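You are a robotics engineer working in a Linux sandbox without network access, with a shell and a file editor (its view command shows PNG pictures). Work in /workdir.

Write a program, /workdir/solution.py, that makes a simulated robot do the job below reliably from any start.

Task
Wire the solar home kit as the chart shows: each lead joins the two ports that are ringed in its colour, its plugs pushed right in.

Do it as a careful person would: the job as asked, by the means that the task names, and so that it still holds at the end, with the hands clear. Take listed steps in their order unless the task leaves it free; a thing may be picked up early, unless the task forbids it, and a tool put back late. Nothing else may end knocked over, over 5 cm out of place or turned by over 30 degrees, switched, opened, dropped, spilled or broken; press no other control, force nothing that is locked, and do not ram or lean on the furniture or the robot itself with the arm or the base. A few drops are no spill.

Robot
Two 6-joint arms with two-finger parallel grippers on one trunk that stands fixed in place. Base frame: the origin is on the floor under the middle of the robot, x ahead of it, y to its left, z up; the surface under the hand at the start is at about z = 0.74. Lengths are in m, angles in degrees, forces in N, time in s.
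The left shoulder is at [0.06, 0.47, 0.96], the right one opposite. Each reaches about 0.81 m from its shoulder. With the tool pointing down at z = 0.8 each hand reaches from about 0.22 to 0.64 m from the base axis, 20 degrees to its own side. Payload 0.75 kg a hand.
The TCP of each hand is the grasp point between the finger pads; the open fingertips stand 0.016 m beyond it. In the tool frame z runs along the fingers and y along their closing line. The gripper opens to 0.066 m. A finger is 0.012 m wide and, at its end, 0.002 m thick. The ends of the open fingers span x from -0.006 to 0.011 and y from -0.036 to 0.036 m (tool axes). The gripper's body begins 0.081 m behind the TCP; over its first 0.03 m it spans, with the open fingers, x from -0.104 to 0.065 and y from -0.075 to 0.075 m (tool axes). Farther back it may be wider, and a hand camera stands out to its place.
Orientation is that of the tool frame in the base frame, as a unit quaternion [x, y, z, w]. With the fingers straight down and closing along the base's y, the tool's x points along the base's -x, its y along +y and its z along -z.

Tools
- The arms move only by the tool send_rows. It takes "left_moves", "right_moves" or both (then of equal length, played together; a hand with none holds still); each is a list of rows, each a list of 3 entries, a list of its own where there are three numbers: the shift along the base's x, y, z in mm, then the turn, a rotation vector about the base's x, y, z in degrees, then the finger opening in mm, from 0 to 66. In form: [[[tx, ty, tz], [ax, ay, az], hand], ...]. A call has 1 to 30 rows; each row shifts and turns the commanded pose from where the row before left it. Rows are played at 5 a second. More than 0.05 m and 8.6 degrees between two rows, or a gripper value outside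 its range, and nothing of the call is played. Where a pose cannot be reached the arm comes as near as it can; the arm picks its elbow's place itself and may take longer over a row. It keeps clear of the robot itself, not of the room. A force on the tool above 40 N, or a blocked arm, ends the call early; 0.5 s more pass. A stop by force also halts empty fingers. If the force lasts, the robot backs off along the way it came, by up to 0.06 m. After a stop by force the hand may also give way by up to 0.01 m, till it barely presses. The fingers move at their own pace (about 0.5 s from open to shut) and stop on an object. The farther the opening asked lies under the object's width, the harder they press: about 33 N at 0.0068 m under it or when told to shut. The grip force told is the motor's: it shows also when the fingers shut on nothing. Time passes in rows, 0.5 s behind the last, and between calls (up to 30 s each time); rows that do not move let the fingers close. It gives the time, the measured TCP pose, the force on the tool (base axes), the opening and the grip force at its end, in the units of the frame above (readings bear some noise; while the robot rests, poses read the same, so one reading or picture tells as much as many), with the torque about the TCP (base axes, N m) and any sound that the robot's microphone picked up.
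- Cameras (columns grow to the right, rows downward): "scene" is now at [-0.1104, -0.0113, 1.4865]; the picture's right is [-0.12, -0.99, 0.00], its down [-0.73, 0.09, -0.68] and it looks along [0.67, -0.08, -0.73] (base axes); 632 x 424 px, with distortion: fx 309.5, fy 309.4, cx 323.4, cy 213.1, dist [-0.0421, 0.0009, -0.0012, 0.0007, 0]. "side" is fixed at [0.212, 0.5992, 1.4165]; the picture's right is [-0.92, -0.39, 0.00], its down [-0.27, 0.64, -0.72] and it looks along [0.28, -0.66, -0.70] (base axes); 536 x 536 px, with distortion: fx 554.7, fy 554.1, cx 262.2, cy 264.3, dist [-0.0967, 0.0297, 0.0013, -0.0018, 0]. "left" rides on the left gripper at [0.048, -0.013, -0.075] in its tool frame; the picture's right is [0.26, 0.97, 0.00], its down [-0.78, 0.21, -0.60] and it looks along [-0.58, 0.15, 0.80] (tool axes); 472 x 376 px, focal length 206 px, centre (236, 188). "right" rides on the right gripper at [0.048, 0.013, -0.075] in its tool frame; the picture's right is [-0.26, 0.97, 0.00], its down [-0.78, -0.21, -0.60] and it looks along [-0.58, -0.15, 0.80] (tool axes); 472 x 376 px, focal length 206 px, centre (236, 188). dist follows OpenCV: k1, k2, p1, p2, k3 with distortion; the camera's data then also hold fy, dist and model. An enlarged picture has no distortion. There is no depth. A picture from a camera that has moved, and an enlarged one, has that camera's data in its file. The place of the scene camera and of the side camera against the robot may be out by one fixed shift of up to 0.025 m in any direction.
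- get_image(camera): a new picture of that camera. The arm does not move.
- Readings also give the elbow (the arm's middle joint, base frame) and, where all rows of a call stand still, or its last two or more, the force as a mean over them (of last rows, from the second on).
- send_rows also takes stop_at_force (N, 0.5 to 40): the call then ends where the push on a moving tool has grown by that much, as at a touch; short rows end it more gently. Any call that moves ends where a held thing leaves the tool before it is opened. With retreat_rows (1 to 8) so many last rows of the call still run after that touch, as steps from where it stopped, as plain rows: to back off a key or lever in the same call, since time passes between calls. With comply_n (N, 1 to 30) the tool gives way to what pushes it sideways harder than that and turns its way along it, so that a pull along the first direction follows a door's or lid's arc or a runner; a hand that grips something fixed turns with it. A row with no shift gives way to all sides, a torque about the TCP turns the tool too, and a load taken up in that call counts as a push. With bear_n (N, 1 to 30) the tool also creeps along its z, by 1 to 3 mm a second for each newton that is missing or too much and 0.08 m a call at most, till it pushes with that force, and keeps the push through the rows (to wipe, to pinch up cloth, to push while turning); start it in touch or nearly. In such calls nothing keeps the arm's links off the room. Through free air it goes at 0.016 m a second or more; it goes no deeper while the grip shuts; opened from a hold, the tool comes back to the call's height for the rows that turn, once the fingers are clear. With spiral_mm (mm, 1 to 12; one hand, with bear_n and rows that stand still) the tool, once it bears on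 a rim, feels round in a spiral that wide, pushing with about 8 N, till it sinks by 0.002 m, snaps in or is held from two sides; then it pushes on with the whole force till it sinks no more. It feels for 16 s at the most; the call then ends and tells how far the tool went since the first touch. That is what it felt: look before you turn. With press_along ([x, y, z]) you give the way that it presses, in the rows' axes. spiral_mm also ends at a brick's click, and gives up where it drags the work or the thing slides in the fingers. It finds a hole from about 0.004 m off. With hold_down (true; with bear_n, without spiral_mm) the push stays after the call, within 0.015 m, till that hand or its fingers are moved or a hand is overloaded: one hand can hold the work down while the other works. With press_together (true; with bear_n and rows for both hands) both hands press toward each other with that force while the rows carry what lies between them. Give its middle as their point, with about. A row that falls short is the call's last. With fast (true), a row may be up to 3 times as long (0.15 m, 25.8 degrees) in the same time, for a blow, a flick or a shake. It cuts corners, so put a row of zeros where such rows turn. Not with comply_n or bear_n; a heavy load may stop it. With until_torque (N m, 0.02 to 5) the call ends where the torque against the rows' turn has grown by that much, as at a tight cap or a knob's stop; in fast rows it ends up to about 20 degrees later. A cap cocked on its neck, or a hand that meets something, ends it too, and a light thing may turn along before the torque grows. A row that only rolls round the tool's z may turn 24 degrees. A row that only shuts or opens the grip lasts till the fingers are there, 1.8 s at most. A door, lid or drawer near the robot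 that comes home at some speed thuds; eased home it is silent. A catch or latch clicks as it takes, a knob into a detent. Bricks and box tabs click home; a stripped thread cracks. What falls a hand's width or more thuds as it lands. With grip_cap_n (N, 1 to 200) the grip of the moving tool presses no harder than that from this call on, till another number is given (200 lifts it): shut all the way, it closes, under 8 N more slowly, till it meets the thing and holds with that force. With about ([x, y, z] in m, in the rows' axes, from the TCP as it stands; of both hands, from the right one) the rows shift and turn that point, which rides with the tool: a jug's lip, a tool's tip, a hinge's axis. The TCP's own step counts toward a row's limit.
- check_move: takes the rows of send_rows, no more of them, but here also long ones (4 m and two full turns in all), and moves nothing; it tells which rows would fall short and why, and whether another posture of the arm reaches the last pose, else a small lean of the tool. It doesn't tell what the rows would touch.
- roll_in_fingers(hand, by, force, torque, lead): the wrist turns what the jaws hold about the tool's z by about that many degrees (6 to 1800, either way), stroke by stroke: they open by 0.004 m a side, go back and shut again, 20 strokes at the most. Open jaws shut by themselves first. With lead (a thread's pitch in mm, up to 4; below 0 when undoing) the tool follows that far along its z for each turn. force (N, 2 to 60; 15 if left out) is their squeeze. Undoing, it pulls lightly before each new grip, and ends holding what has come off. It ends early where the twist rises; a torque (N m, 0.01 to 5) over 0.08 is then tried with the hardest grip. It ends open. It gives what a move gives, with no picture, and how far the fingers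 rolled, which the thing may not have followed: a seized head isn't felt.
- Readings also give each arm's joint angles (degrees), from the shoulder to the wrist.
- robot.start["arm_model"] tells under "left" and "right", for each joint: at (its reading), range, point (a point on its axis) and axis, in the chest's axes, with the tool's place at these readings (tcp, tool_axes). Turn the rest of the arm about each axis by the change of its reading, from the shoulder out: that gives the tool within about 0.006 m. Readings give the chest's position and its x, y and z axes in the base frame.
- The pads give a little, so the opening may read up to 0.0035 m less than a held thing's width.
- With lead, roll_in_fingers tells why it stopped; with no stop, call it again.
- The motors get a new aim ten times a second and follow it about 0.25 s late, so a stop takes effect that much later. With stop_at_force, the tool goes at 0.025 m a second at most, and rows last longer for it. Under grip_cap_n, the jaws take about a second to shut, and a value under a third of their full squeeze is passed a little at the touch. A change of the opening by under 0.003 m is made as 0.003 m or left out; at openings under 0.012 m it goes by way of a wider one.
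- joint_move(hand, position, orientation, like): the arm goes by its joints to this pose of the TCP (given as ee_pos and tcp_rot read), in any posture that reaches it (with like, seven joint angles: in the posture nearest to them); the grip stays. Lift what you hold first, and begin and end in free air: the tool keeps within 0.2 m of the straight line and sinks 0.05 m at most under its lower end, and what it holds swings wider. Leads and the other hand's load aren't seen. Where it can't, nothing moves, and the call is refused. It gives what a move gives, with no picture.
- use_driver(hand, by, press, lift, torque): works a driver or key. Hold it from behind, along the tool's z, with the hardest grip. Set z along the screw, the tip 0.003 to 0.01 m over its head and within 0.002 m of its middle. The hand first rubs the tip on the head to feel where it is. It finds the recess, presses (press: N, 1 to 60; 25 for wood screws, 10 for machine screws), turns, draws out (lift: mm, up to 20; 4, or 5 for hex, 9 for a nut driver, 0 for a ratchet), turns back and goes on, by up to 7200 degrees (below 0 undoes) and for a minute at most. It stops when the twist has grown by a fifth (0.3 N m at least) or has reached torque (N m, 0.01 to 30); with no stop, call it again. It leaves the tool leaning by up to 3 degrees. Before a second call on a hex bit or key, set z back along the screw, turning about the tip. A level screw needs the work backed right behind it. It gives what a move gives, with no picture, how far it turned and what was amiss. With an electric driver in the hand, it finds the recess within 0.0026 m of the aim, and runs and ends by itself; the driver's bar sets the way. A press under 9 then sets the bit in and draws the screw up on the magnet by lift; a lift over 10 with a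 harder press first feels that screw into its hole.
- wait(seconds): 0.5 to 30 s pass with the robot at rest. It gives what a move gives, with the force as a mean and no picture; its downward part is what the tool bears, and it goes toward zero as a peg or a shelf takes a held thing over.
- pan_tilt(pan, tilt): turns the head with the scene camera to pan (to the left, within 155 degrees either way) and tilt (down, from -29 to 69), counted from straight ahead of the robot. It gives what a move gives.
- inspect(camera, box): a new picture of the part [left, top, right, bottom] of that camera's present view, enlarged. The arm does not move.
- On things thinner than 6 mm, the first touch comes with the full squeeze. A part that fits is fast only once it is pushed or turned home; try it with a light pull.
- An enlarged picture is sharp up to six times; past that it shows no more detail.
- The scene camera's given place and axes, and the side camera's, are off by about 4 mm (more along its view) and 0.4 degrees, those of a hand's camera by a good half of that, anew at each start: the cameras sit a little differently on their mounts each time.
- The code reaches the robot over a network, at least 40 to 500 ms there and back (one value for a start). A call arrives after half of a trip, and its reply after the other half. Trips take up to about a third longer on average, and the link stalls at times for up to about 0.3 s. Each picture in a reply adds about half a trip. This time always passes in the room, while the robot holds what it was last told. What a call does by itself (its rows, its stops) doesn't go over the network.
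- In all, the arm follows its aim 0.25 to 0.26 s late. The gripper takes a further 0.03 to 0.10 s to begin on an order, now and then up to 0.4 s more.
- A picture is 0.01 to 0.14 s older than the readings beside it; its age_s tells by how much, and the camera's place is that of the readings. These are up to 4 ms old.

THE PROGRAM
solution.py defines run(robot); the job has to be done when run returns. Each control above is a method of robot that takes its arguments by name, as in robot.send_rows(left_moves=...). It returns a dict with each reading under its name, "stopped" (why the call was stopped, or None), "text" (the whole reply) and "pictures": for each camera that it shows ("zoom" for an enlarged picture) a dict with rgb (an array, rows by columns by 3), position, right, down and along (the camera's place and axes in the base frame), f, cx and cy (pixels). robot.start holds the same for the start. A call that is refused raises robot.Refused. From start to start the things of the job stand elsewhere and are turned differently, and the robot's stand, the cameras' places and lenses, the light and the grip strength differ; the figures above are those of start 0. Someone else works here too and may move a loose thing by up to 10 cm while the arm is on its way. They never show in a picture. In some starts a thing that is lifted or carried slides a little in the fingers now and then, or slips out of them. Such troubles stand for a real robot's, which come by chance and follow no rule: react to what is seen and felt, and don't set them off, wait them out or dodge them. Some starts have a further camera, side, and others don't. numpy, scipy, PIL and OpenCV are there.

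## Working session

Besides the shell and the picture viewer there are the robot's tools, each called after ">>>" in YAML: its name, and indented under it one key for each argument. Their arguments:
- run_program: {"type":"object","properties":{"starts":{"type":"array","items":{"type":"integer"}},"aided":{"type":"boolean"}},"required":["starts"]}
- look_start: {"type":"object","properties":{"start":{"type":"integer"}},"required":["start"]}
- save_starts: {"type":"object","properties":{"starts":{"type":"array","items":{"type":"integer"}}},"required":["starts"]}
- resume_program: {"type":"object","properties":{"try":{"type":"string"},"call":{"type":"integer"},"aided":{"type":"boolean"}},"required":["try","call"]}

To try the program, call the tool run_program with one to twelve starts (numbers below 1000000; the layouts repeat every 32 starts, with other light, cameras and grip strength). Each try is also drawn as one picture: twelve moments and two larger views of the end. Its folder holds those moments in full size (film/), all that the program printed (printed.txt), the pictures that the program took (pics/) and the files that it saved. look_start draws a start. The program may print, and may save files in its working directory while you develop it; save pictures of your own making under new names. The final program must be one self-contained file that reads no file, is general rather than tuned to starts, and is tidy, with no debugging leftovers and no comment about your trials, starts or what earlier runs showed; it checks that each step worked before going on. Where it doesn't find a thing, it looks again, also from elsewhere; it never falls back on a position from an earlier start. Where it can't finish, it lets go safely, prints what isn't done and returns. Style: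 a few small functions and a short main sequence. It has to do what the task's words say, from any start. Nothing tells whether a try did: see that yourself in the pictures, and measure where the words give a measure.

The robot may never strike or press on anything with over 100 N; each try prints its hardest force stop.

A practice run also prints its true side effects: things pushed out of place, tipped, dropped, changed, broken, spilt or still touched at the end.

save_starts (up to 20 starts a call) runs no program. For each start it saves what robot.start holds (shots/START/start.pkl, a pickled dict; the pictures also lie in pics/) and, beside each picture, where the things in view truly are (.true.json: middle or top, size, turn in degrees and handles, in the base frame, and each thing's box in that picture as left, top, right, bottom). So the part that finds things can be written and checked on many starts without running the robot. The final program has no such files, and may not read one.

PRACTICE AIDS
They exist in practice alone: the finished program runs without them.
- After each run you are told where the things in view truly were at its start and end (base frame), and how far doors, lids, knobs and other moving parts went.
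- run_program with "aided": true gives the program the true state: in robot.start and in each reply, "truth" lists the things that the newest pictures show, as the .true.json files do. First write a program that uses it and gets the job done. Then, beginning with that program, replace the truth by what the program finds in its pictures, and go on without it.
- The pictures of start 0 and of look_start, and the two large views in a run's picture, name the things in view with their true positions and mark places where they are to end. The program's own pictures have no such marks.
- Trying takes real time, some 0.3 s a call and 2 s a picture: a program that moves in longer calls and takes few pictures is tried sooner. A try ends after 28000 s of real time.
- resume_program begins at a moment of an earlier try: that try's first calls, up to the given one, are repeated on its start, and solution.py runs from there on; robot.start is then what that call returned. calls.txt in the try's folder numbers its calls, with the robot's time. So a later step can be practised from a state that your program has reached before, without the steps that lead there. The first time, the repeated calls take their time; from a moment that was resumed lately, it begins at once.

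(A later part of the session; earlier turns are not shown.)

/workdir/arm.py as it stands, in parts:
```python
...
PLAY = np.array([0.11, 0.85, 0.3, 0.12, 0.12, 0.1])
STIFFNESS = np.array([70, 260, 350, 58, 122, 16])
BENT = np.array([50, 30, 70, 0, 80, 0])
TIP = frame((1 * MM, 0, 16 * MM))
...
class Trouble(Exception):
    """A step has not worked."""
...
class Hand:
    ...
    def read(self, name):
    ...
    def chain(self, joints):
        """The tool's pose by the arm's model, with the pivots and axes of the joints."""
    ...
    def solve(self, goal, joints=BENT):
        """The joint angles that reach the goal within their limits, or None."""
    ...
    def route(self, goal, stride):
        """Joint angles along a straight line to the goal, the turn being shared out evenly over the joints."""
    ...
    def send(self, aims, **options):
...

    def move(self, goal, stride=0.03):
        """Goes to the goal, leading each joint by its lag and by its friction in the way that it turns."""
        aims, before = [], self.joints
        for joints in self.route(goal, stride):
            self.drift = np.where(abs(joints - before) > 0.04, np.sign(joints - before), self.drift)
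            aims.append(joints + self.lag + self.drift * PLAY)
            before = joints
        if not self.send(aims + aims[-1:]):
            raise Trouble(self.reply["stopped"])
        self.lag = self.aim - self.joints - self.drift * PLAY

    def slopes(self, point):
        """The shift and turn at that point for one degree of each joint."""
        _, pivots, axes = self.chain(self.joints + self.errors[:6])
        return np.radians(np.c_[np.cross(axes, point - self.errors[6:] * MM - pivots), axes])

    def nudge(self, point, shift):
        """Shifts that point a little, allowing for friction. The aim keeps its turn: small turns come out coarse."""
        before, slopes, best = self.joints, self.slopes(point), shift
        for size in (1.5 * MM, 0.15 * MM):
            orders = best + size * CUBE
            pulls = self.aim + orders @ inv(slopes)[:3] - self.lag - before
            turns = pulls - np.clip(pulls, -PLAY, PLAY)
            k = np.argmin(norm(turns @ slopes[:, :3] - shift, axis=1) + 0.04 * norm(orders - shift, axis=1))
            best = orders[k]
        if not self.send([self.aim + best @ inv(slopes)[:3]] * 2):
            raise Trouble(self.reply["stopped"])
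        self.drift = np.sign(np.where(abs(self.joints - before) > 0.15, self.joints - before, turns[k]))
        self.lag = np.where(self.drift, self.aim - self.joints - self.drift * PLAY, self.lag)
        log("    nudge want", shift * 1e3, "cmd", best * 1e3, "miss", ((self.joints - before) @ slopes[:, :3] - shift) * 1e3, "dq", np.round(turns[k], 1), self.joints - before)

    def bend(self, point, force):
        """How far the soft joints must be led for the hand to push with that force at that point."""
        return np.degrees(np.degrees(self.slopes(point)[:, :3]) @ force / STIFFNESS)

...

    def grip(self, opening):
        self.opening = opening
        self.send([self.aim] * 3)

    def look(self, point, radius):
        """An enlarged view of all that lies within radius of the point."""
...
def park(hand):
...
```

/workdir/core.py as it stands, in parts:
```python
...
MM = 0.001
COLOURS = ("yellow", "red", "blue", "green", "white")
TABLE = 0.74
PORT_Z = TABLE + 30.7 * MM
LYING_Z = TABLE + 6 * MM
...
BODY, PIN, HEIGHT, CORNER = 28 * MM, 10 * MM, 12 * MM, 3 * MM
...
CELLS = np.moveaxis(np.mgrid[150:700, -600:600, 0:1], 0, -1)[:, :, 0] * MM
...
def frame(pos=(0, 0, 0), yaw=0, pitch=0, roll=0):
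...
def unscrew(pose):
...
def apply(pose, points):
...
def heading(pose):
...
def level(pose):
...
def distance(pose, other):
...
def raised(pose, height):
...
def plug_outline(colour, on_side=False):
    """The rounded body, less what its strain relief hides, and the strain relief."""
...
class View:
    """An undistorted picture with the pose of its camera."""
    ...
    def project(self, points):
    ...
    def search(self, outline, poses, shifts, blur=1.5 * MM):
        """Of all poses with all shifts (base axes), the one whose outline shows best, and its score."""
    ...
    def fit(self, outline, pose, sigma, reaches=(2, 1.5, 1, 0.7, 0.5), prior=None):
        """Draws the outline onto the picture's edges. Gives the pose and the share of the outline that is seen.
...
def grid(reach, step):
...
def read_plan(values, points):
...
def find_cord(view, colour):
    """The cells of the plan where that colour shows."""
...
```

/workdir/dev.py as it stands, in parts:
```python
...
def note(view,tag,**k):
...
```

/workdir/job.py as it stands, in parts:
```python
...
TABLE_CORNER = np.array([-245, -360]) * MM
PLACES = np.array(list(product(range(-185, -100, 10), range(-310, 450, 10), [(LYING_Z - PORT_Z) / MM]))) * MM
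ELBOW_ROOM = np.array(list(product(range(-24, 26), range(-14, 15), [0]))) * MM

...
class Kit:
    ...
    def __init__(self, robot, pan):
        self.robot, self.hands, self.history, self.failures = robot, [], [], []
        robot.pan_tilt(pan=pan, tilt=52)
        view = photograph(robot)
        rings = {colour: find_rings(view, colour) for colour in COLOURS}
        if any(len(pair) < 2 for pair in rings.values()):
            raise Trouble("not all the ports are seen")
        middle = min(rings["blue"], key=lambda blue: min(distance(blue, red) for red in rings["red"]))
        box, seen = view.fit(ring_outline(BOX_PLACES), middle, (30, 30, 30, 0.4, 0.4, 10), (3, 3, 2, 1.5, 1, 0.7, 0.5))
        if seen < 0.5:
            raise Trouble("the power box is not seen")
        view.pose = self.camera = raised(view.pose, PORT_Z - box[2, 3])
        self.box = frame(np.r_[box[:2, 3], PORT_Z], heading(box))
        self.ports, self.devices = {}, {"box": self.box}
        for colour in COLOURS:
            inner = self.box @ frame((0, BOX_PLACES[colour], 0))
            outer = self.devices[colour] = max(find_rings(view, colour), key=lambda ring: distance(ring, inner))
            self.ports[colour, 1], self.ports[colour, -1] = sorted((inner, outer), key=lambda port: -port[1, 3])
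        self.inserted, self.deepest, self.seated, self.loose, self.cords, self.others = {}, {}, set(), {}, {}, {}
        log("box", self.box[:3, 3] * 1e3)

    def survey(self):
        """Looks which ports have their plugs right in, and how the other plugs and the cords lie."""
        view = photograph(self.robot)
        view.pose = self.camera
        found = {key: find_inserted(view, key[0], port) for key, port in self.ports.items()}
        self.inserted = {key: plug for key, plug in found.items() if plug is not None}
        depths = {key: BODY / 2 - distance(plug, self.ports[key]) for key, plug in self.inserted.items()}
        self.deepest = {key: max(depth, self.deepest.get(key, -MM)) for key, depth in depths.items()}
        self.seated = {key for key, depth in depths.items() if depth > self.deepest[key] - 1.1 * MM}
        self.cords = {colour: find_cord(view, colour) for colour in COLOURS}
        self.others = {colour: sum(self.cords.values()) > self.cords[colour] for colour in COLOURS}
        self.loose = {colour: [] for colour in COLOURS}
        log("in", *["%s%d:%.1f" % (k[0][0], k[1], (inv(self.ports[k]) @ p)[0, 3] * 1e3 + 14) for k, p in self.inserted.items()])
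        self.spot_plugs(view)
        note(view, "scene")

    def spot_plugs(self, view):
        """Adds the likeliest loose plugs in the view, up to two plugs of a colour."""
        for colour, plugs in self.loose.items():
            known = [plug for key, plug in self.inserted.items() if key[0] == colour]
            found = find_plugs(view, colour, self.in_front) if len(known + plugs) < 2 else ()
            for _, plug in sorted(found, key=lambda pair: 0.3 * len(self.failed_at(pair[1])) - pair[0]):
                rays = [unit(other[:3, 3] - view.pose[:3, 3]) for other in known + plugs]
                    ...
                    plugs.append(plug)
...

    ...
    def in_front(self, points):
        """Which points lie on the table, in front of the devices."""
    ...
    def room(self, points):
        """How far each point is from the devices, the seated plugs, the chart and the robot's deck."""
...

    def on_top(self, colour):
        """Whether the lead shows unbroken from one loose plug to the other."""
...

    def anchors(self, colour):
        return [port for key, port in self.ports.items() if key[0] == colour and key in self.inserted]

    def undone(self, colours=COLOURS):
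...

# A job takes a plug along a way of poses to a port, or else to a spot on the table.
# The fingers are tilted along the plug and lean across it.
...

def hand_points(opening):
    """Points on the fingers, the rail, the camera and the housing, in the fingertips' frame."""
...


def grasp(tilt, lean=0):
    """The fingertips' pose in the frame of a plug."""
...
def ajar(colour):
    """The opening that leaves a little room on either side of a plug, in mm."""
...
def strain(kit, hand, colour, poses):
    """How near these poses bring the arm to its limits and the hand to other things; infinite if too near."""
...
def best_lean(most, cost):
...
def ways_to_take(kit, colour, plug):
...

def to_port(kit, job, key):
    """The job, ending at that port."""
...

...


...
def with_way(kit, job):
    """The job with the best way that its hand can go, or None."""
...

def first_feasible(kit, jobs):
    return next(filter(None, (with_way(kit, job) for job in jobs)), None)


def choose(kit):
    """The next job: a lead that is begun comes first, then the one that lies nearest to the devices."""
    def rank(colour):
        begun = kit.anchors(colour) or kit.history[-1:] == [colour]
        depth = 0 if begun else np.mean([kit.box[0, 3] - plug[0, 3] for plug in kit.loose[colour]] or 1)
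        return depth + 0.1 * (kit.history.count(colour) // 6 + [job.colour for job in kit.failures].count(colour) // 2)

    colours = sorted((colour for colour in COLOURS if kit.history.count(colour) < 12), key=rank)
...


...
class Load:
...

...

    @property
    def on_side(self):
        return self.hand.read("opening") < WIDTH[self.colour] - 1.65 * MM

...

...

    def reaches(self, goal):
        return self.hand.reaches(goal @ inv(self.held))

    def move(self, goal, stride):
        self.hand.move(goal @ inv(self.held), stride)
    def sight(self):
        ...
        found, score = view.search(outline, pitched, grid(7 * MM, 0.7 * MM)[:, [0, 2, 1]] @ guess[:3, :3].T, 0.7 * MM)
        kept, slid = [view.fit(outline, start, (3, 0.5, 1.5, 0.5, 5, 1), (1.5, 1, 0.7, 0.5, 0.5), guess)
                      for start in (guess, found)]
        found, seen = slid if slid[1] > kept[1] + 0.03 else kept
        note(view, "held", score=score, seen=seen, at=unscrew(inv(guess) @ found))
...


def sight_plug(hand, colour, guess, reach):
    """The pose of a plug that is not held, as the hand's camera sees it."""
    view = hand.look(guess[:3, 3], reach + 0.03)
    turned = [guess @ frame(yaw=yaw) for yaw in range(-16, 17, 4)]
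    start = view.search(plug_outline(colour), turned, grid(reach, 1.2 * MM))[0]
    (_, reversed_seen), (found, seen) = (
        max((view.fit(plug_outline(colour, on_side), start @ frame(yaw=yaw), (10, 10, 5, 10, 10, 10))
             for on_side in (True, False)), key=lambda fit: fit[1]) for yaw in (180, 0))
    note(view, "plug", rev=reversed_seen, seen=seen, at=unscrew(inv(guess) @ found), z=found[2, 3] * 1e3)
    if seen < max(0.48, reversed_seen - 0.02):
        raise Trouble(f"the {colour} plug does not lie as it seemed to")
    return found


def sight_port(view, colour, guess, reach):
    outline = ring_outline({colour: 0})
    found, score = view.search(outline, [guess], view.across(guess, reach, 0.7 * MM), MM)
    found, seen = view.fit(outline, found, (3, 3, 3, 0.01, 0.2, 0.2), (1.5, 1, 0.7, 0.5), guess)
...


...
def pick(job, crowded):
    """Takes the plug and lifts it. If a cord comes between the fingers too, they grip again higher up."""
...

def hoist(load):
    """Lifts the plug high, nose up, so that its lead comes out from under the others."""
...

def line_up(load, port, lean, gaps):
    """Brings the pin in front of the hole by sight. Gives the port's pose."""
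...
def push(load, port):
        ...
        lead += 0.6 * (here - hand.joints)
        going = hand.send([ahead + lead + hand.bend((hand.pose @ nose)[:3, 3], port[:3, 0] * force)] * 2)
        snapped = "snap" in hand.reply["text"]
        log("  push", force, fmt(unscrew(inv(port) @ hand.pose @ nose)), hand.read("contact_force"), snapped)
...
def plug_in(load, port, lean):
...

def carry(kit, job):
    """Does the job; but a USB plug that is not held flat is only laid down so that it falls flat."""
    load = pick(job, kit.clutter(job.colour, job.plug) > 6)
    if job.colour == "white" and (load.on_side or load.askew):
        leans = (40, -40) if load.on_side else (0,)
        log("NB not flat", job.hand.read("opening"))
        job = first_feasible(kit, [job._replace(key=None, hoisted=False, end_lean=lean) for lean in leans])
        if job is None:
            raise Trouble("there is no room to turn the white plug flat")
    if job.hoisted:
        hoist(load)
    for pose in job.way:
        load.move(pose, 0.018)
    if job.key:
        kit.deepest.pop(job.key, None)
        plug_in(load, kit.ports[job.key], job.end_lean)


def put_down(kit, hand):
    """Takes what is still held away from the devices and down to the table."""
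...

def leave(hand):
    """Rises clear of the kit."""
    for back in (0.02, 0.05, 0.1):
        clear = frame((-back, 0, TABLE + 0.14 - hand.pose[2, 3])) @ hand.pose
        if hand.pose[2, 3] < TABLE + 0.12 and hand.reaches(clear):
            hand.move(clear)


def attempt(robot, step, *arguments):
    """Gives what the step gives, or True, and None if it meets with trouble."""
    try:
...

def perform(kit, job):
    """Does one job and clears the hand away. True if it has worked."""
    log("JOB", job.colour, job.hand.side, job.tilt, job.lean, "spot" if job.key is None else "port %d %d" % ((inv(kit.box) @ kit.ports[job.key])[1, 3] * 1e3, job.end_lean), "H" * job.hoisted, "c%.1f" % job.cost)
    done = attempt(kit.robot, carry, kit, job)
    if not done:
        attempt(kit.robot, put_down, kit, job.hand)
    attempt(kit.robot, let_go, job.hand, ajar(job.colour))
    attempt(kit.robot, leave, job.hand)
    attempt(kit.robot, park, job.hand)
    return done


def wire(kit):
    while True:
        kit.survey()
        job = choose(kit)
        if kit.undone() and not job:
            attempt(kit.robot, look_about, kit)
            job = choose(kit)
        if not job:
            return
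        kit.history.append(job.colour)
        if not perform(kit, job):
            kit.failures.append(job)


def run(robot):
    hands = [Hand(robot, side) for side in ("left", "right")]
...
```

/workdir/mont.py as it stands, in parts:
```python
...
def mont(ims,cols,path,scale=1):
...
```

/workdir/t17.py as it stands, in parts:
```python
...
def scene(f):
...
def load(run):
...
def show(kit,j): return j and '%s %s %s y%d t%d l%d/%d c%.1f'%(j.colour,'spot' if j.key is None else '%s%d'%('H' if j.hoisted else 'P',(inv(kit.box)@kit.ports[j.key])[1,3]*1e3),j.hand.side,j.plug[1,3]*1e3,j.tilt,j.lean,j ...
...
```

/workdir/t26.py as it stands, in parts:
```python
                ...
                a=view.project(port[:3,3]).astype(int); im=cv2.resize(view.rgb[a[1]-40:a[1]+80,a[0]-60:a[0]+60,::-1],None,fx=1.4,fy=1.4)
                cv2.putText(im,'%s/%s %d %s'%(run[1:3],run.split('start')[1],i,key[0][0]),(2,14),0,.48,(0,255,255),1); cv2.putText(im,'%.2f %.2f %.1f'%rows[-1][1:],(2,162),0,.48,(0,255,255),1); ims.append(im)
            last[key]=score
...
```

```bash
cd /workdir && cat > t31.py <<'E'
import pickle,glob,re,sys
from core import *
np.set_printoptions(precision=1,suppress=True,linewidth=200)
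for run,jn in (('025_start81',1),('025_start81',2),('024_start73',1),('025_start76',1),('025_start80',1),('025_start80',3),('025_start80',13),('022_start45',3),('025_start74',3)):
    n=0; names=[]
    for l in open('runs/%s/dev.txt'%run):
        if l.startswith('JOB'): n+=1; job=l.strip() if n==jn else (job if n>jn else '')
        if n==jn and '_held' in l: names.append(l.split()[0])
        if n==jn and 'shut' in l: op=l.split()[1]
    print(run,job,op)
    for name in names[:7:2]:
        d=pickle.load(open('runs/%s/n/%s.pkl'%(run,name),'rb')); v=View(d,d['pose']); g=d['last']; out=[]
        for roll in (-16,-8,0,8,16):
            p,seen=v.fit(plug_outline('white'),g@frame(roll=roll),(3,.5,1.5,.5,5,1),(1.5,1,.7,.5,.5)); out.append(round(seen,2))
        p,seen=v.fit(plug_outline('white'),g,(3,.5,1.5,10,5,1),(1.5,1,.7,.5,.5,.5,.5))
        print('  ',name,out,'free',unscrew(inv(g)@p)*[1e3,1e3,1e3,57.3,57.3,57.3],round(seen,2))
E
python3 t31.py
```

```text
025_start81 JOB white right 20 16 port -282 0  c5.5 0.016
   025_held [np.float64(0.58), np.float64(0.91), np.float64(0.89), np.float64(0.63), np.float64(0.48)] free [ 0.2 -0.  -0.1 -3.9  0.5 -0.2] 0.87
   027_held [np.float64(0.59), np.float64(0.86), np.float64(0.86), np.float64(0.69), np.float64(0.51)] free [-0.4  0.1  0.6 -3.3  2.2 -0.3] 0.82
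   031_held [np.float64(0.58), np.float64(0.89), np.float64(0.91), np.float64(0.67), np.float64(0.51)] free [-0.4  0.1  0.6 -3.1  1.3 -0.3] 0.86
   035_held [np.float64(0.55), np.float64(0.83), np.float64(0.9), np.float64(0.7), np.float64(0.51)] free [-0.   0.   0.  -0.5  0.   0. ] 0.9
025_start81 JOB white right 30 0 port -66 0  c2.2 0.0148
   041_held [np.float64(0.59), np.float64(0.74), np.float64(0.85), np.float64(0.83), np.float64(0.67)] free [ 0.2 -0.  -0.1  0.3 -0.1  0. ] 0.86
   043_held [np.float64(0.66), np.float64(0.79), np.float64(0.89), np.float64(0.8), np.float64(0.68)] free [-0.  -0.   0.  -0.3  0.1 -0.1] 0.9
   047_held [np.float64(0.61), np.float64(0.74), np.float64(0.8), np.float64(0.78), np.float64(0.67)] free [ 0.  -0.  -0.   0.3 -0.2 -0. ] 0.8
   051_held [np.float64(0.55), np.float64(0.74), np.float64(0.84), np.float64(0.78), np.float64(0.65)] free [-0.  0.  0.  0.  0.  0.] 0.84
024_start73 JOB white right 20 16 port -282 0  c5.6 0.016
   025_held [np.float64(0.61), np.float64(0.89), np.float64(0.85), np.float64(0.56), np.float64(0.47)] free [ 0.3 -0.2 -0.4 -4.2  0.1 -0.3] 0.91
   027_held [np.float64(0.67), np.float64(0.88), np.float64(0.81), np.float64(0.58), np.float64(0.47)] free [-0.2 -0.   0.5 -4.6  1.  -0.4] 0.85
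   031_held [np.float64(0.64), np.float64(0.89), np.float64(0.85), np.float64(0.59), np.float64(0.44)] free [-0.4  0.   0.5 -4.1  1.1 -0.4] 0.88
   035_held [np.float64(0.6), np.float64(0.89), np.float64(0.89), np.float64(0.61), np.float64(0.48)] free [-0.2 -0.   0.3 -3.3  0.5 -0.2] 0.89
025_start76 JOB white right 10 16 port -282 0  c11.5 0.0161
   025_held [np.float64(0.66), np.float64(0.88), np.float64(0.9), np.float64(0.67), np.float64(0.52)] free [ 0.2 -0.2 -0.5 -4.  -1.1 -0.1] 0.91
   027_held [np.float64(0.68), np.float64(0.89), np.float64(0.87), np.float64(0.72), np.float64(0.52)] free [-0.1 -0.   0.1 -2.1  0.4 -0.2] 0.88
   031_held [np.float64(0.61), np.float64(0.8), np.float64(0.79), np.float64(0.68), np.float64(0.53)] free [-0.1  0.   0.4 -1.7  2.9 -0.5] 0.79
   035_held [np.float64(0.64), np.float64(0.79), np.float64(0.83), np.float64(0.66), np.float64(0.55)] free [ 0.  -0.  -0.  -0.5  0.2 -0.1] 0.84
025_start80 JOB white right 20 8 port -283 0  c3.9 0.0157
   025_held [np.float64(0.53), np.float64(0.85), np.float64(0.88), np.float64(0.61), np.float64(0.49)] free [ 0.1 -0.  -0.  -3.4  0.4 -0.1] 0.84
   027_held [np.float64(0.59), np.float64(0.81), np.float64(0.82), np.float64(0.71), np.float64(0.52)] free [ 0.4 -0.1 -0.4  2.2 -3.1  0.7] 0.79
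   031_held [np.float64(0.51), np.float64(0.86), np.float64(0.86), np.float64(0.69), np.float64(0.5)] free [-0.3  0.1  0.4 -2.6  0.8 -0.2] 0.87
   035_held [np.float64(0.53), np.float64(0.85), np.float64(0.9), np.float64(0.73), np.float64(0.52)] free [-0.3  0.1  0.4 -2.4  0.8 -0.2] 0.87
025_start80 JOB white right 20 0 port -283 0  c1.2 0.015
   097_held [np.float64(0.54), np.float64(0.77), np.float64(0.91), np.float64(0.78), np.float64(0.57)] free [-0.  -0.   0.   0.7 -0.  -0.1] 0.91
   099_held [np.float64(0.56), np.float64(0.74), np.float64(0.89), np.float64(0.75), np.float64(0.52)] free [ 0.  -0.  -0.   0.4 -0.   0. ] 0.88
   103_held [np.float64(0.54), np.float64(0.76), np.float64(0.89), np.float64(0.78), np.float64(0.51)] free [-0.   0.   0.   0.1  0.   0. ] 0.89
   107_held [np.float64(0.57), np.float64(0.76), np.float64(0.91), np.float64(0.78), np.float64(0.54)] free [ 0.  -0.  -0.   0.5 -0.1  0. ] 0.91
025_start80 JOB white right 20 0 port -66 0  c2.9 0.015
   270_held [np.float64(0.59), np.float64(0.8), np.float64(0.91), np.float64(0.79), np.float64(0.63)] free [-0.  -0.   0.   0.1  0.3 -0.1] 0.91
   272_held [np.float64(0.59), np.float64(0.81), np.float64(0.86), np.float64(0.75), np.float64(0.62)] free [ 0. -0. -0.  0.  0. -0.] 0.86
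   276_held [np.float64(0.61), np.float64(0.81), np.float64(0.84), np.float64(0.76), np.float64(0.61)] free [-0.1  0.   0.  -0.2  0.1 -0. ] 0.85
   280_held [np.float64(0.57), np.float64(0.75), np.float64(0.84), np.float64(0.71), np.float64(0.58)] free [-0.   0.   0.   0.1 -0.   0. ] 0.85
022_start45 JOB white left 30 -16 port -66 0  c8.2 0.0161
   076_held [np.float64(0.47), np.float64(0.69), np.float64(0.86), np.float64(0.91), np.float64(0.62)] free [ 0.3  0.  -0.2  3.1  0.2  0. ] 0.91
   078_held [np.float64(0.6), np.float64(0.69), np.float64(0.89), np.float64(0.9), np.float64(0.66)] free [-0.4 -0.1  0.5  3.1  1.1  0.2] 0.93
   082_held [np.float64(0.63), np.float64(0.69), np.float64(0.82), np.float64(0.84), np.float64(0.6)] free [ 0.1  0.  -0.1  0.2 -0.1 -0.1] 0.82
   086_held [np.float64(0.58), np.float64(0.7), np.float64(0.82), np.float64(0.76), np.float64(0.58)] free [-0.5 -0.1  0.5  2.5  1.1  0.2] 0.85
025_start74 JOB white right 30 0 port -66 0  c4.6 0.0153
   050_held [np.float64(0.51), np.float64(0.7), np.float64(0.82), np.float64(0.75), np.float64(0.55)] free [-0.1  0.1  0.1 -0.2 -0.1  0.3] 0.82
   052_held [np.float64(0.53), np.float64(0.67), np.float64(0.78), np.float64(0.7), np.float64(0.56)] free [-0.1  0.   0.1 -0.5  0.1 -0. ] 0.8
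   056_held [np.float64(0.55), np.float64(0.67), np.float64(0.79), np.float64(0.73), np.float64(0.6)] free [-0.3  0.1  0.2 -1.   0.4 -0.1] 0.78
   060_held [np.float64(0.51), np.float64(0.62), np.float64(0.77), np.float64(0.69), np.float64(0.49)] free [-0.2  0.   0.1 -0.4  0.3 -0.1] 0.77
```

```bash
cd /workdir && grep "_plug" runs/025_start80/dev.txt | tail -16 | cut -c1-120; ls runs/025_start80/n/*plug.jpg | tail -14 | sed -n '1p;2p;3p;10p;11p;12p;13p' ; python3 mont.py v/a.png 4 0.9 $(ls runs/025_start80/n/*plug.jpg | tail -13 | sed -n '1p;2p;3p;10p;11p;12p;13p') runs/025_start80/n/270_held.jpg
```

```text
267_plug rev=0.87 seen=0.95 at=[  1.1   4.    1.4   2.9  15.7 -10. ] z=747.44
268_plug rev=0.86 seen=0.92 at=[ 0.4 -0.6 -0.5 -0.3 -0.7 -0.2] z=746.88
269_plug rev=0.85 seen=0.99 at=[ 0.1  0.7  0.5 -1.5  1.5 -0.4] z=747.32
305_plug rev=0.60 seen=0.54 at=[ -2.8   0.6   4.6 -10.4   0.6  -1.9] z=750.51
307_plug rev=0.54 seen=0.56 at=[-3.1  2.   2.3  8.6  7.9 -1.5] z=748.12
308_plug rev=0.58 seen=0.46 at=[ 5.3 -0.5 -1.2 21.8  3.  -1.7] z=746.18
310_plug rev=0.81 seen=1.00 at=[ 0.5  2.  -0.4 -0.5  2.4  1.1] z=745.51
311_plug rev=0.81 seen=1.00 at=[-4.2 -1.2  3.9  0.2  8.3  0.5] z=749.65
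312_plug rev=0.81 seen=1.00 at=[ 5.1  1.9 -3.1  1.6 -7.6 -0.1] z=745.59
326_plug rev=0.83 seen=1.00 at=[ 0.8  0.  -1.4  0.4  0.8 -0.2] z=744.58
327_plug rev=0.82 seen=1.00 at=[-0.1  0.2 -1.1 -0.  -0.2  0.2] z=743.45
328_plug rev=0.82 seen=1.00 at=[ 0.7  0.7  0.9 -0.1 -0.7 -0.1] z=744.39
342_plug rev=0.48 seen=0.41 at=[ 2.2  2.3  1.   6.7  2.6 -0.5] z=746.81
344_plug rev=0.58 seen=0.60 at=[-4.3  0.4  3.1  7.3  9.  -2.2] z=749.04
345_plug rev=0.54 seen=0.52 at=[ 1.5  0.8 -1.5 -3.  -5.8  1.5] z=747.36
347_plug rev=0.95 seen=0.86 at=[  9.   -0.4   2.9   8.5 -10.5  -1.2] z=748.86
runs/025_start80/n/269_plug.jpg
runs/025_start80/n/305_plug.jpg
runs/025_start80/n/307_plug.jpg
runs/025_start80/n/328_plug.jpg
runs/025_start80/n/342_plug.jpg
runs/025_start80/n/344_plug.jpg
runs/025_start80/n/345_plug.jpg
```

View /workdir/v/a.png

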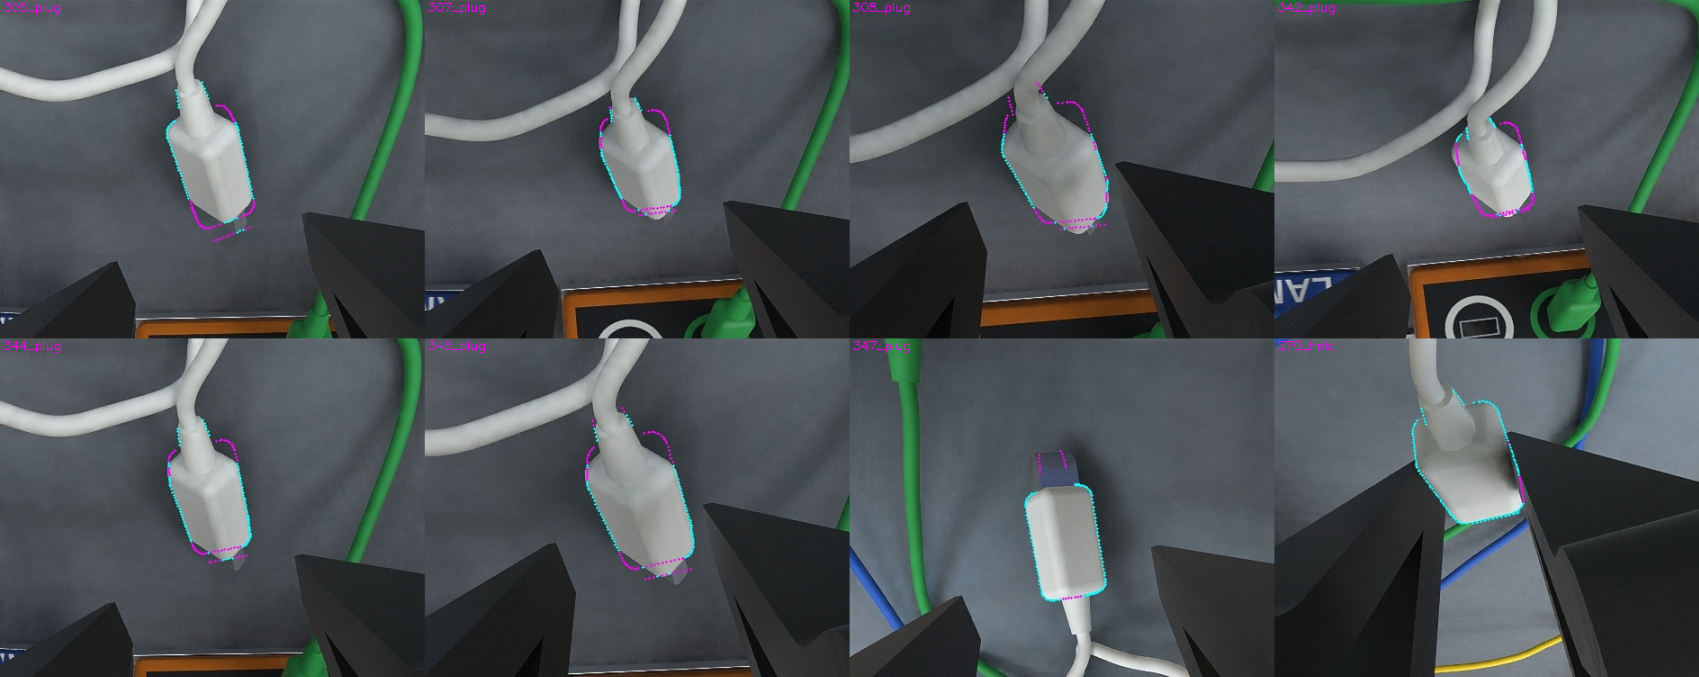

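```bash
cd /workdir && mkdir -p v3 && cp core.py arm.py job.py v3/
python3 - <<'E'
import re
s=open('arm.py').read()
s=s.replace('''BENT = np.array''','''MOST_LAG = 3.5
# An aim that lies more than 0.08 m from the tool is given up by the robot.
STRETCH = 0.074
BENT = np.array''')
old=s[s.index('    def move(self, goal, stride=0.03):'):s.index('    def slopes(self, point):')]
new='''    def move(self, goal, stride=0.03):
        """Goes to the goal, leading each joint by its lag and by its friction in the way that it turns."""
        aims, before = [], self.joints
        for joints in self.route(goal, stride):
            self.drift = np.where(abs(joints - before) > 0.04, np.sign(joints - before), self.drift)
            aims.append(joints + self.lag + self.drift * PLAY)
            before = joints
        self.follow(aims + aims[-1:])
        self.lag = self.aim - self.joints - self.drift * PLAY
        log("    lag", self.side[0], self.lag)

    def follow(self, aims):
        """Sends the aims and makes sure that the arm has gone with them."""
        if not self.send(aims):
            raise Trouble(self.reply["stopped"])
        if abs(self.aim - self.joints).max() > MOST_LAG + 1:
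            log("NB lag", self.aim - self.joints, self.read("contact_force"))
            self.relax()
            raise Trouble(f"something holds the {self.side} hand back")

'''
s=s.replace(old,new)
s=s.replace('''        if not self.send([self.aim + best @ inv(slopes)[:3]] * 2):
            raise Trouble(self.reply["stopped"])
''','''        self.follow([self.aim + best @ inv(slopes)[:3]] * 2)
''')
old=s[s.index('    def bend(self, point, force):'):s.index('    def grip(self, opening):')]
new='''    def press(self, aim, point, force):
        """Leads the soft joints so far beyond the aim that the hand pushes with that force at that point.

        Where that would be too far, the force is slanted toward the way in which the arm is stiff.
        """
        give = np.degrees(np.degrees(self.slopes(point)[:, :3])) / STIFFNESS[:, None]
        for slant in sorted(np.arange(-0.6, 0.61, 0.03), key=abs):
            led = aim + give @ (force + np.cross([0, 0, slant], force))
            if distance(self.chain(led)[0], self.chain(self.joints)[0]) < STRETCH:
                log("    slant", round(slant, 2))
                return self.send([led] * 2)
        return False

    def relax(self):
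        """Stops pressing on whatever the hand touches. The new aim is given outright, not as a step from the old."""
        aim, self.drift = self.joints + self.lag, np.zeros(6)
        tool = self.chain(aim)[0]
        try:
            self.reply = self.robot.joint_move(hand=self.side, position=list(tool[:3, 3]), like=self.read("joint angles"),
                                               orientation=list(Rotation.from_matrix(tool[:3, :3]).as_quat()))
            self.aim = self.joints if self.reply["stopped"] else aim
            log("    relaxed", self.read("contact_force"), self.aim - self.joints, self.reply["stopped"])
        except self.robot.Refused as refusal:
            log("NB refused", refusal)
            self.send([aim] * 2)

'''
s=s.replace(old,new)
s=s.replace("MOST_LAG = 3.5","MOST_LAG = 4.5").replace("MOST_LAG + 1","MOST_LAG")
open('arm.py','w').write(s)

s=open('job.py').read()
s=s.replace('''PLACES = np.array(list(product(range(-185, -100, 10), range(-310, 450, 10), [(LYING_Z - PORT_Z) / MM]))) * MM
''','''PLACES = np.array(list(product(range(-195, -100, 15), range(-300, 470, 15), [(LYING_Z - PORT_Z) / MM]))) * MM
''')
s=s.replace('''        self.inserted, self.deepest, self.seated, self.loose, self.cords, self.others = {}, {}, set(), {}, {}, {}
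''','''        self.inserted, self.deepest, self.loose, self.others = {}, {}, {}, {}
        self.seated, self.pinned, self.clearance = set(), set(COLOURS), None
''')
s=s.replace('''        self.cords = {colour: find_cord(view, colour) for colour in COLOURS}
        self.others = {colour: sum(self.cords.values()) > self.cords[colour] for colour in COLOURS}
        self.loose =''','''        self.trace_cords(view)
        self.loose =''')
s=s.replace('''    def spot_plugs(self, view):''','''    def trace_cords(self, view):
        """Maps the cords. A loose lead that touches a plugged one is pinned, unless it has just been laid there."""
        cords = {colour: find_cord(view, colour) & self.in_front(CELLS) for colour in COLOURS}
        self.others = {colour: sum(cords.values()) > cords[colour] for colour in COLOURS}
        plugged = np.any([cords[colour] & bool(self.anchors(colour)) for colour in COLOURS], 0)
        self.clearance = cv2.distanceTransform(np.uint8(~plugged), cv2.DIST_L2, 3) * MM
        laid = set(self.history[-1:]) - self.pinned
        self.pinned = {colour for colour in set(COLOURS) - laid
                       if not self.anchors(colour) and np.sum(self.clearance[cords[colour]] < 6 * MM) > 8}
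        log("pinned", *self.pinned)

    def spot_plugs(self, view):''')
old=s[s.index('    def on_top(self, colour):'):s.index('    def anchors(self, colour):')]
s=s.replace(old,'')
old=s[s.index('# A job takes a plug along'):s.index('def hand_points(opening):')]
new='''# A job takes a plug to its port or, for a stage, to a spot on the table. Without a port it pulls the lead free.
# The fingers are tilted along the plug and lean across it.
Job = namedtuple("Job", "cost colour plug hand tilt lean key staged end_lean spot", defaults=(None, True, 0, None))
# A plug is first drawn back: out of its port, or from under a cord that lies across its pin.
DRAWN = frame((-0.022, 0, 0.002))
# A straight lead, in the frame of one of its plugs.
TRAIL = np.linspace(0, -0.36, 25)[:, None] * [1, 0, 0]


'''
s=s.replace(old,new)
old=s[s.index('def to_port(kit, job, key):'):s.index('def first_feasible(kit, jobs):')]
new='''def twists(job, goal):
    """Whether the wrist goes the long way round to bring the plug there, which would twist the cord."""
    ends = [job.hand.solve(level(job.plug) @ grasp(job.tilt, job.lean)), job.hand.solve(goal @ grasp(job.tilt))]
    turns = [joints[0] - joints[3] * np.cos(np.radians(joints[4])) - joints[5] for joints in ends if joints is not None]
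    return np.ptp(turns) > 190


def to_port(kit, job, key):
    """The job, ending at that port."""
    def at_port(lean):
        hold = port @ frame((-BODY / 2, 0, 0), roll=lean) @ grasp(job.tilt)
        poses = [hold, hold @ frame((0, 0, -0.04)), frame(port[:3, :3] @ [-0.05, 0, 0.03]) @ hold]
        return strain(kit, job.hand, job.colour, poses)

    port = kit.ports[key]
    cost, lean = best_lean(0 if job.colour == "white" else 24, at_port) if job.tilt > 0 else (np.inf, 0)
    cost += 10 * twists(job, port @ frame(roll=lean))
    return job._replace(cost=job.cost + cost, key=key, staged=False, end_lean=lean)


def other_end(kit, job):
    """Where the cord of that plug leads to."""
    ends = [apply(port, np.array([-0.05, 0, 0])) for port in kit.anchors(job.colour)]
    ends += [plug[:3, 3] for plug in kit.loose[job.colour] if plug is not job.plug]
    return (ends + [apply(job.plug, TRAIL[-1])])[0]


def beginning(kit, job, key):
    """What it costs to begin a lead with that plug and port. Each plug belongs on its own side; the cord should trail."""
    if kit.anchors(job.colour):
        return 0
    astray = (job.plug[1, 3] - other_end(kit, job)[1]) * key[1] < -0.05
    backward = max(0, -apply(inv(job.plug), kit.ports[key][:3, 3])[0])
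    return 30 * backward + 20 * astray + 20 * (job.colour in kit.pinned)


def jobs_for(kit, colour):
    """All ways to get on with that lead."""
    takes = [take for plug in kit.loose[colour] for take in ways_to_take(kit, colour, plug)]
    if colour in kit.pinned:
        yield from (take._replace(cost=take.cost + 15 * (take.plug[1, 3] < other_end(kit, take)[1])) for take in takes)
    for key in kit.undone([colour]):
        if key in kit.inserted:
            yield from (to_port(kit, take, key) for take in ways_to_take(kit, colour, kit.inserted[key]))
            continue
        for take in takes:
            cost = take.cost + beginning(kit, take, key)
            yield to_port(kit, take._replace(cost=cost), key)
            yield take._replace(cost=cost + 7, key=key)


def pointing_away(start, place):
    """The level pose at that place that points away from start."""
    return frame(place, np.degrees(np.arctan2(*(place - start)[1::-1])))


def pulling_spots(kit, job):
    """Spots to pull the plug to so that its whole lead comes out from under the plugged cords, with their costs."""
    end = other_end(kit, job)
    for place in apply(kit.box, PLACES):
        spot, way = pointing_away(end, place), norm(place - job.plug[:3, 3])
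        clearance = read_plan(kit.clearance, apply(spot, TRAIL)).min()
        if clearance > 0.02 and way > 0.03 and norm(place - end) > 0.3 and kit.room(apply(spot, TRAIL)).min() > 0.015:
            clutter = kit.clutter(job.colour, spot) + kit.clutter(job.colour, spot @ frame(TRAIL[-2]))
            yield clutter / 2 + 20 * way + 150 * max(0, 0.045 - clearance), spot


def parking_spots(kit, job):
    """Spots to lay the plug down between the arms, clear of other leads, its cord trailing, with their costs."""
    end, reach = other_end(kit, job), 0.25 if kit.anchors(job.colour) else 0.6
    for place, swerve in product(apply(kit.box, PLACES), (0, -45, 45)):
        way = norm(place - job.plug[:3, 3])
        if 0.1 < norm(place - end) < reach and way > 0.04:
            spot = pointing_away(end, place) @ frame(yaw=swerve)
            yield kit.clutter(job.colour, spot) + 10 * abs(place[1]) + 3 * way + abs(swerve) / 45, spot


def leads_on(kit, key, spot):
    """Whether a hand can take a plug from that spot to that port."""
    return any(to_port(kit, take, key).cost < 5 + kit.clutter(key[0], spot) for take in ways_to_take(kit, key[0], spot))


def with_spot(kit, job):
    """The job with the best spot that its hand can serve, if it needs one, or None."""
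    def handy(spot):
        hold = spot @ frame(roll=job.end_lean) @ grasp(job.tilt)
        return strain(kit, job.hand, job.colour, [hold, raised(hold, 0.05)]) < 3 and not twists(job, spot)

    if not job.staged:
        return job
    spots = sorted((parking_spots if job.key else pulling_spots)(kit, job), key=lambda pair: pair[0])
    for spot in islice(filter(handy, (spot for _, spot in spots)), 40):
        if not job.key or leads_on(kit, job.key, spot):
            log("  spot", (inv(kit.box) @ spot)[:2, 3] * 1e3, round(heading(spot)))
            return job._replace(spot=spot)
    return None


'''
s=s.replace(old,new)
s=s.replace("(with_way(kit, job) for job in jobs)","(with_spot(kit, job) for job in jobs)")
s=s.replace('''    """The next job: a lead that is begun comes first, then the one that lies nearest to the devices."""''','''    """The next job: a lead that is begun comes first, then those for the right side, nearest to the devices first."""''')
s=s.replace('''        depth = 0 if begun else np.mean([kit.box[0, 3] - plug[0, 3] for plug in kit.loose[colour]] or 1)
        return depth + 0.1 * (kit.history.count(colour) // 6 + [job.colour for job in kit.failures].count(colour) // 2)
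''','''        depth = np.mean([kit.box[0, 3] - plug[0, 3] for plug in kit.loose[colour]] or 1)
        setbacks = kit.history.count(colour) // 7 + [job.colour for job in kit.failures].count(colour) // 3
        return (0 if begun else depth + 0.2 * (kit.devices[colour][1, 3] > kit.box[1, 3])) + 0.2 * setbacks
''')
old=s[s.index('''    @property
    def askew(self):'''):s.index('''    @property
    def pose(self):
        return self.hand.pose @ self.held''')]
s=s.replace(old,'')
s=s.replace('''    def reaches(self, goal):
        return self.hand.reaches(goal @ inv(self.held))

''','')
s=s.replace('''        kept, slid = [view.fit(outline, start, (3, 0.5, 1.5, 0.5, 5, 1), (1.5, 1, 0.7, 0.5, 0.5), guess)
                      for start in (guess, found)]
''','''        sigma = (3, 0.5, 1.5, 4 if self.colour == "white" else 0.5, 5, 1)
        kept, slid = [view.fit(outline, start, sigma, (1.5, 1, 0.7, 0.5, 0.5), guess) for start in (guess, found)]
''')
old=s[s.index('def sight_plug(hand, colour, guess, reach):'):s.index('def sight_port(view')]
new='''def sight_plug(hand, colour, guess, reach):
    """The pose of a plug that is not held, as the hand's camera sees it. Its cord may keep it rolled or tipped."""
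    def best_fit(yaw):
        fits = [view.fit(outline, start @ frame((0, 0, 0), yaw, pitch, roll), (10, 10, 5, 10, 10, 10))
                for pitch, roll in product((0, 20, -20), (0, 90, 45, -45))]
        return max(fits, key=lambda fit: fit[1] - 0.1 * abs(fit[0][2, 0]))

    view, outline = hand.look(guess[:3, 3], reach + 0.03), plug_outline(colour)
    start = view.search(outline, [level(guess) @ frame(yaw=yaw) for yaw in range(-16, 17, 4)], grid(reach, 1.2 * MM))[0]
    (_, reversed_seen), (found, seen) = best_fit(180), best_fit(0)
    note(view, "plug", rev=reversed_seen, seen=seen, at=unscrew(inv(level(guess)) @ found), z=found[2, 3] * 1e3)
    if seen < max(0.48, reversed_seen - 0.02):
        raise Trouble(f"the {colour} plug does not lie as it seemed to")
    return found


'''
s=s.replace(old,new)
old=s[s.index('def hoist(load):'):s.index('def line_up(')]
s=s.replace(old,'')
s=s.replace('''        going = hand.send([ahead + lead + hand.bend((hand.pose @ nose)[:3, 3], port[:3, 0] * force)] * 2)
''','''        going = hand.press(ahead + lead, (hand.pose @ nose)[:3, 3], port[:3, 0] * force)
''')
old=s[s.index('def carry(kit, job):'):s.index('def put_down(kit, hand):')]
new='''def carry(kit, job):
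    """Does the job; but a USB plug that is held on its side is only laid down so that it falls flat."""
    load = pick(job, kit.clutter(job.colour, job.plug) > 6)
    if job.colour == "white" and load.on_side and job.key:
        log("NB not flat", job.hand.read("opening"))
        job = first_feasible(kit, [job._replace(staged=True, end_lean=lean) for lean in (40, -40)])
        if job is None:
            raise Trouble("there is no room to turn the white plug flat")
    if job.staged:
        for height in (0.05, 3 * MM):
            load.move(raised(job.spot, height) @ frame(roll=job.end_lean), 0.015)
    else:
        kit.deepest.pop(job.key, None)
        plug_in(load, kit.ports[job.key], job.end_lean)


'''
s=s.replace(old,new)
old=s[s.index('def leave(hand):'):s.index('def attempt(')]
new='''def leave(hand):
    """Rises clear of the kit and parks."""
    for back in (0.02, 0.05, 0.1):
        clear = frame((-back, 0, TABLE + 0.14 - hand.pose[2, 3])) @ hand.pose
        if hand.pose[2, 3] < TABLE + 0.12 and hand.reaches(clear):
            hand.move(clear)
    park(hand)


'''
s=s.replace(old,new)
old=s[s.index('def perform(kit, job):'):s.index('def run(robot):')]
new='''def perform(kit, job):
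    """Does one job and lets go."""
    log("JOB", job.colour, job.hand.side, job.tilt, job.lean, "pull" if job.key is None else "%s %d %d" % ("spot" if job.staged else "port", (inv(kit.box) @ kit.ports[job.key])[1, 3] * 1e3, job.end_lean), "c%.1f" % job.cost)
    kit.history.append(job.colour)
    if not attempt(kit.robot, carry, kit, job):
        kit.failures.append(job)
        attempt(kit.robot, put_down, kit, job.hand)
    attempt(kit.robot, let_go, job.hand, ajar(job.colour))


def wire(kit):
    """Does job after job, each from a fresh look, for as long as there is one and the hands get clear."""
    while all(any(attempt(kit.robot, leave, hand) for _ in range(4)) for hand in kit.hands):
        kit.survey()
        job = choose(kit)
        if kit.undone() and not job and attempt(kit.robot, look_about, kit):
            job = choose(kit)
        if not job or len(kit.failures) > 20:
            return
        perform(kit, job)
    print("Not done: a hand does not get clear of the kit.")


'''
s=s.replace(old,new)
open('job.py','w').write(s)
E
cat t17.py
```

```text
# offline planning check on saved surveys: t17.py RUN idx...
import pickle,types,time,sys,glob
import job,arm
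from job import *
job.log=arm.log=print; job.note=lambda *a,**k:None
np.set_printoptions(precision=0,suppress=True)
def scene(f):
    d=pickle.load(open(f,'rb'))
    if d['rgb'].ndim<3: d['rgb']=cv2.imdecode(d['rgb'],1)
    return View(d,d['pose'])
def load(run):
    fs=sorted(glob.glob('runs/%s/n/*scene.pkl'%run)); s=int(run.split('start')[1])%32
    job.photograph=lambda r:scene(fs[0])
    robot=types.SimpleNamespace(start=pickle.load(open(f'shots/{s}/start.pkl','rb')),pan_tilt=lambda **k:0)
    kit=Kit(robot,0); kit.hands=[Hand(robot,x) for x in('left','right')]
    return kit,fs
def show(kit,j): return j and '%s %s %s y%d t%d l%d/%d c%.1f'%(j.colour,'spot' if j.key is None else '%s%d'%('H' if j.hoisted else 'P',(inv(kit.box)@kit.ports[j.key])[1,3]*1e3),j.hand.side,j.plug[1,3]*1e3,j.tilt,j.lean,j.end_lean,j.cost)
if __name__=='__main__':
    kit,fs=load(sys.argv[1])
    for i in map(int,sys.argv[2:]):
        job.photograph=lambda r:scene(fs[i]); kit.survey(); t=time.time(); j=choose(kit); print('>>',i,show(kit,j),'%.1fs'%(time.time()-t))
```

```bash
cd /workdir && python3 - <<'E'
s=open('t17.py').read()
s=s.replace("'spot' if j.key is None else '%s%d'%('H' if j.hoisted else 'P',(inv(kit.box)@kit.ports[j.key])[1,3]*1e3)","'pull' if j.key is None else '%s%d'%('S' if j.staged else 'P',(inv(kit.box)@kit.ports[j.key])[1,3]*1e3)")
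open('t17.py','w').write(s)
E
cat > t32.py <<'E'
# draw planned job on saved surveys: t32.py scale cols RUN:idx,...
from t17 import *
from mont import mont
job.log=arm.log=lambda *a:None
def one(a):
    run,idx=a.split(':'); kit,fs=load(run); ims=[]
    for i in map(int,idx.split(',')):
        v=scene(fs[i]); job.photograph=lambda r:v; kit.pinned=set(COLOURS); kit.survey(); t=time.time(); j=choose(kit); print(run,i,sorted(c[0] for c in kit.pinned),show(kit,j),'%.1fs'%(time.time()-t),flush=True)
        im=cv2.imread(fs[i][:-3]+'jpg')
        P=lambda p:tuple(v.project(p).astype(int).tolist())
        for p in (CELLS+[0,0,LYING_Z])[kit.clearance==0][::7]: cv2.circle(im,P(p),1,(0,0,0),-1)
        if j:
            cv2.circle(im,P(j.plug[:3,3]),22,(255,0,255),3)
            if j.staged: cv2.arrowedLine(im,P(apply(j.spot,TRAIL[-1] if not j.key else TRAIL[4])),P(j.spot[:3,3]),(255,0,255),2,tipLength=.05)
            else: cv2.line(im,P(j.plug[:3,3]),P(kit.ports[j.key][:3,3]),(255,255,0),2)
        x,y=v.project(kit.box[:3,3]).astype(int); im=np.pad(im,((200,200),(400,400),(0,0)))[y+150:y+590,x+400-780:x+400+560].copy()
        cv2.putText(im,'%s %d %s'%(run[-2:],i,show(kit,j)),(5,30),0,1,(255,0,255),2); ims.append(im)
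    return ims
from multiprocessing import Pool
with Pool(4) as p: ims=sum(p.map(one,sys.argv[3:]),[])
mont(ims,int(sys.argv[2]),'v/a.png',float(sys.argv[1]))
E
nproc; python3 t32.py .37 4 024_start69:0,2,4,6 025_start84:0,2,4,7 025_start80:0,3,5,8 025_start76:0,2,4,6 025_start83:0,2,4,6 025_start79:0,1,5,7
```

```text
2
025_start80 0 [] white P-283 right y-133 t20 l16/0 c3.1 1.7s
024_start69 0 [] white P-283 right y-115 t20 l16/0 c3.9 1.8s
025_start76 0 [] white P-282 right y-111 t20 l16/0 c4.3 1.2s
025_start84 0 [] white P-283 right y-209 t20 l8/0 c6.0 1.7s
025_start80 3 ['b', 'g', 'r', 'y'] blue pull left y249 t20 l0/0 c0.6 3.6s
024_start69 2 ['b', 'g', 'r', 'y'] blue pull left y60 t0 l-16/0 c4.9 2.7s
025_start76 2 ['b', 'g', 'r', 'y'] blue pull left y158 t20 l0/0 c0.8 2.8s
025_start84 2 ['b', 'g', 'r', 'y'] blue pull left y31 t0 l-24/0 c6.3 2.7s
024_start69 4 ['g', 'r', 'y'] white P-283 right y-251 t20 l0/0 c1.5 0.8s
025_start80 5 ['b', 'g', 'r'] blue P-135 right y-88 t20 l16/0 c23.3 4.0s
025_start76 4 ['g', 'r', 'y'] green pull left y85 t20 l0/0 c11.3 3.4s
025_start84 4 ['g', 'r', 'y'] green pull left y100 t10 l0/0 c2.5 3.6s
024_start69 6 ['g', 'r'] white P-283 right y-251 t20 l0/0 c1.5 0.8s
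025_start80 8 ['g', 'r'] green P-213 right y-204 t20 l0/0 c21.2 3.9s
025_start76 6 ['g', 'r'] green pull left y85 t20 l0/0 c3.1 2.9s
025_start84 7 ['g', 'r', 'y'] green pull left y97 t20 l0/0 c6.8 2.7s
025_start83 0 [] white P-283 right y-221 t30 l0/0 c1.5 0.8s
025_start79 0 [] white P-283 right y-58 t10 l24/0 c7.1 0.7s
025_start83 2 ['b', 'g', 'r', 'y'] blue pull right y-315 t20 l0/0 c21.8 1.0s
025_start83 4 ['g', 'r', 'y'] green pull left y14 t0 l16/0 c7.6 1.4s
025_start83 6 ['r', 'y'] yellow pull left y160 t20 l0/0 c0.9 0.8s
025_start79 1 [] white S-283 left y-32 t30 l0/0 c14.0 5.8s
025_start79 5 ['b', 'g', 'r', 'y'] blue pull left y227 t20 l0/0 c0.8 1.2s
025_start79 7 ['g', 'r', 'y'] white P-283 right y-197 t20 l0/0 c1.8 0.3s
```

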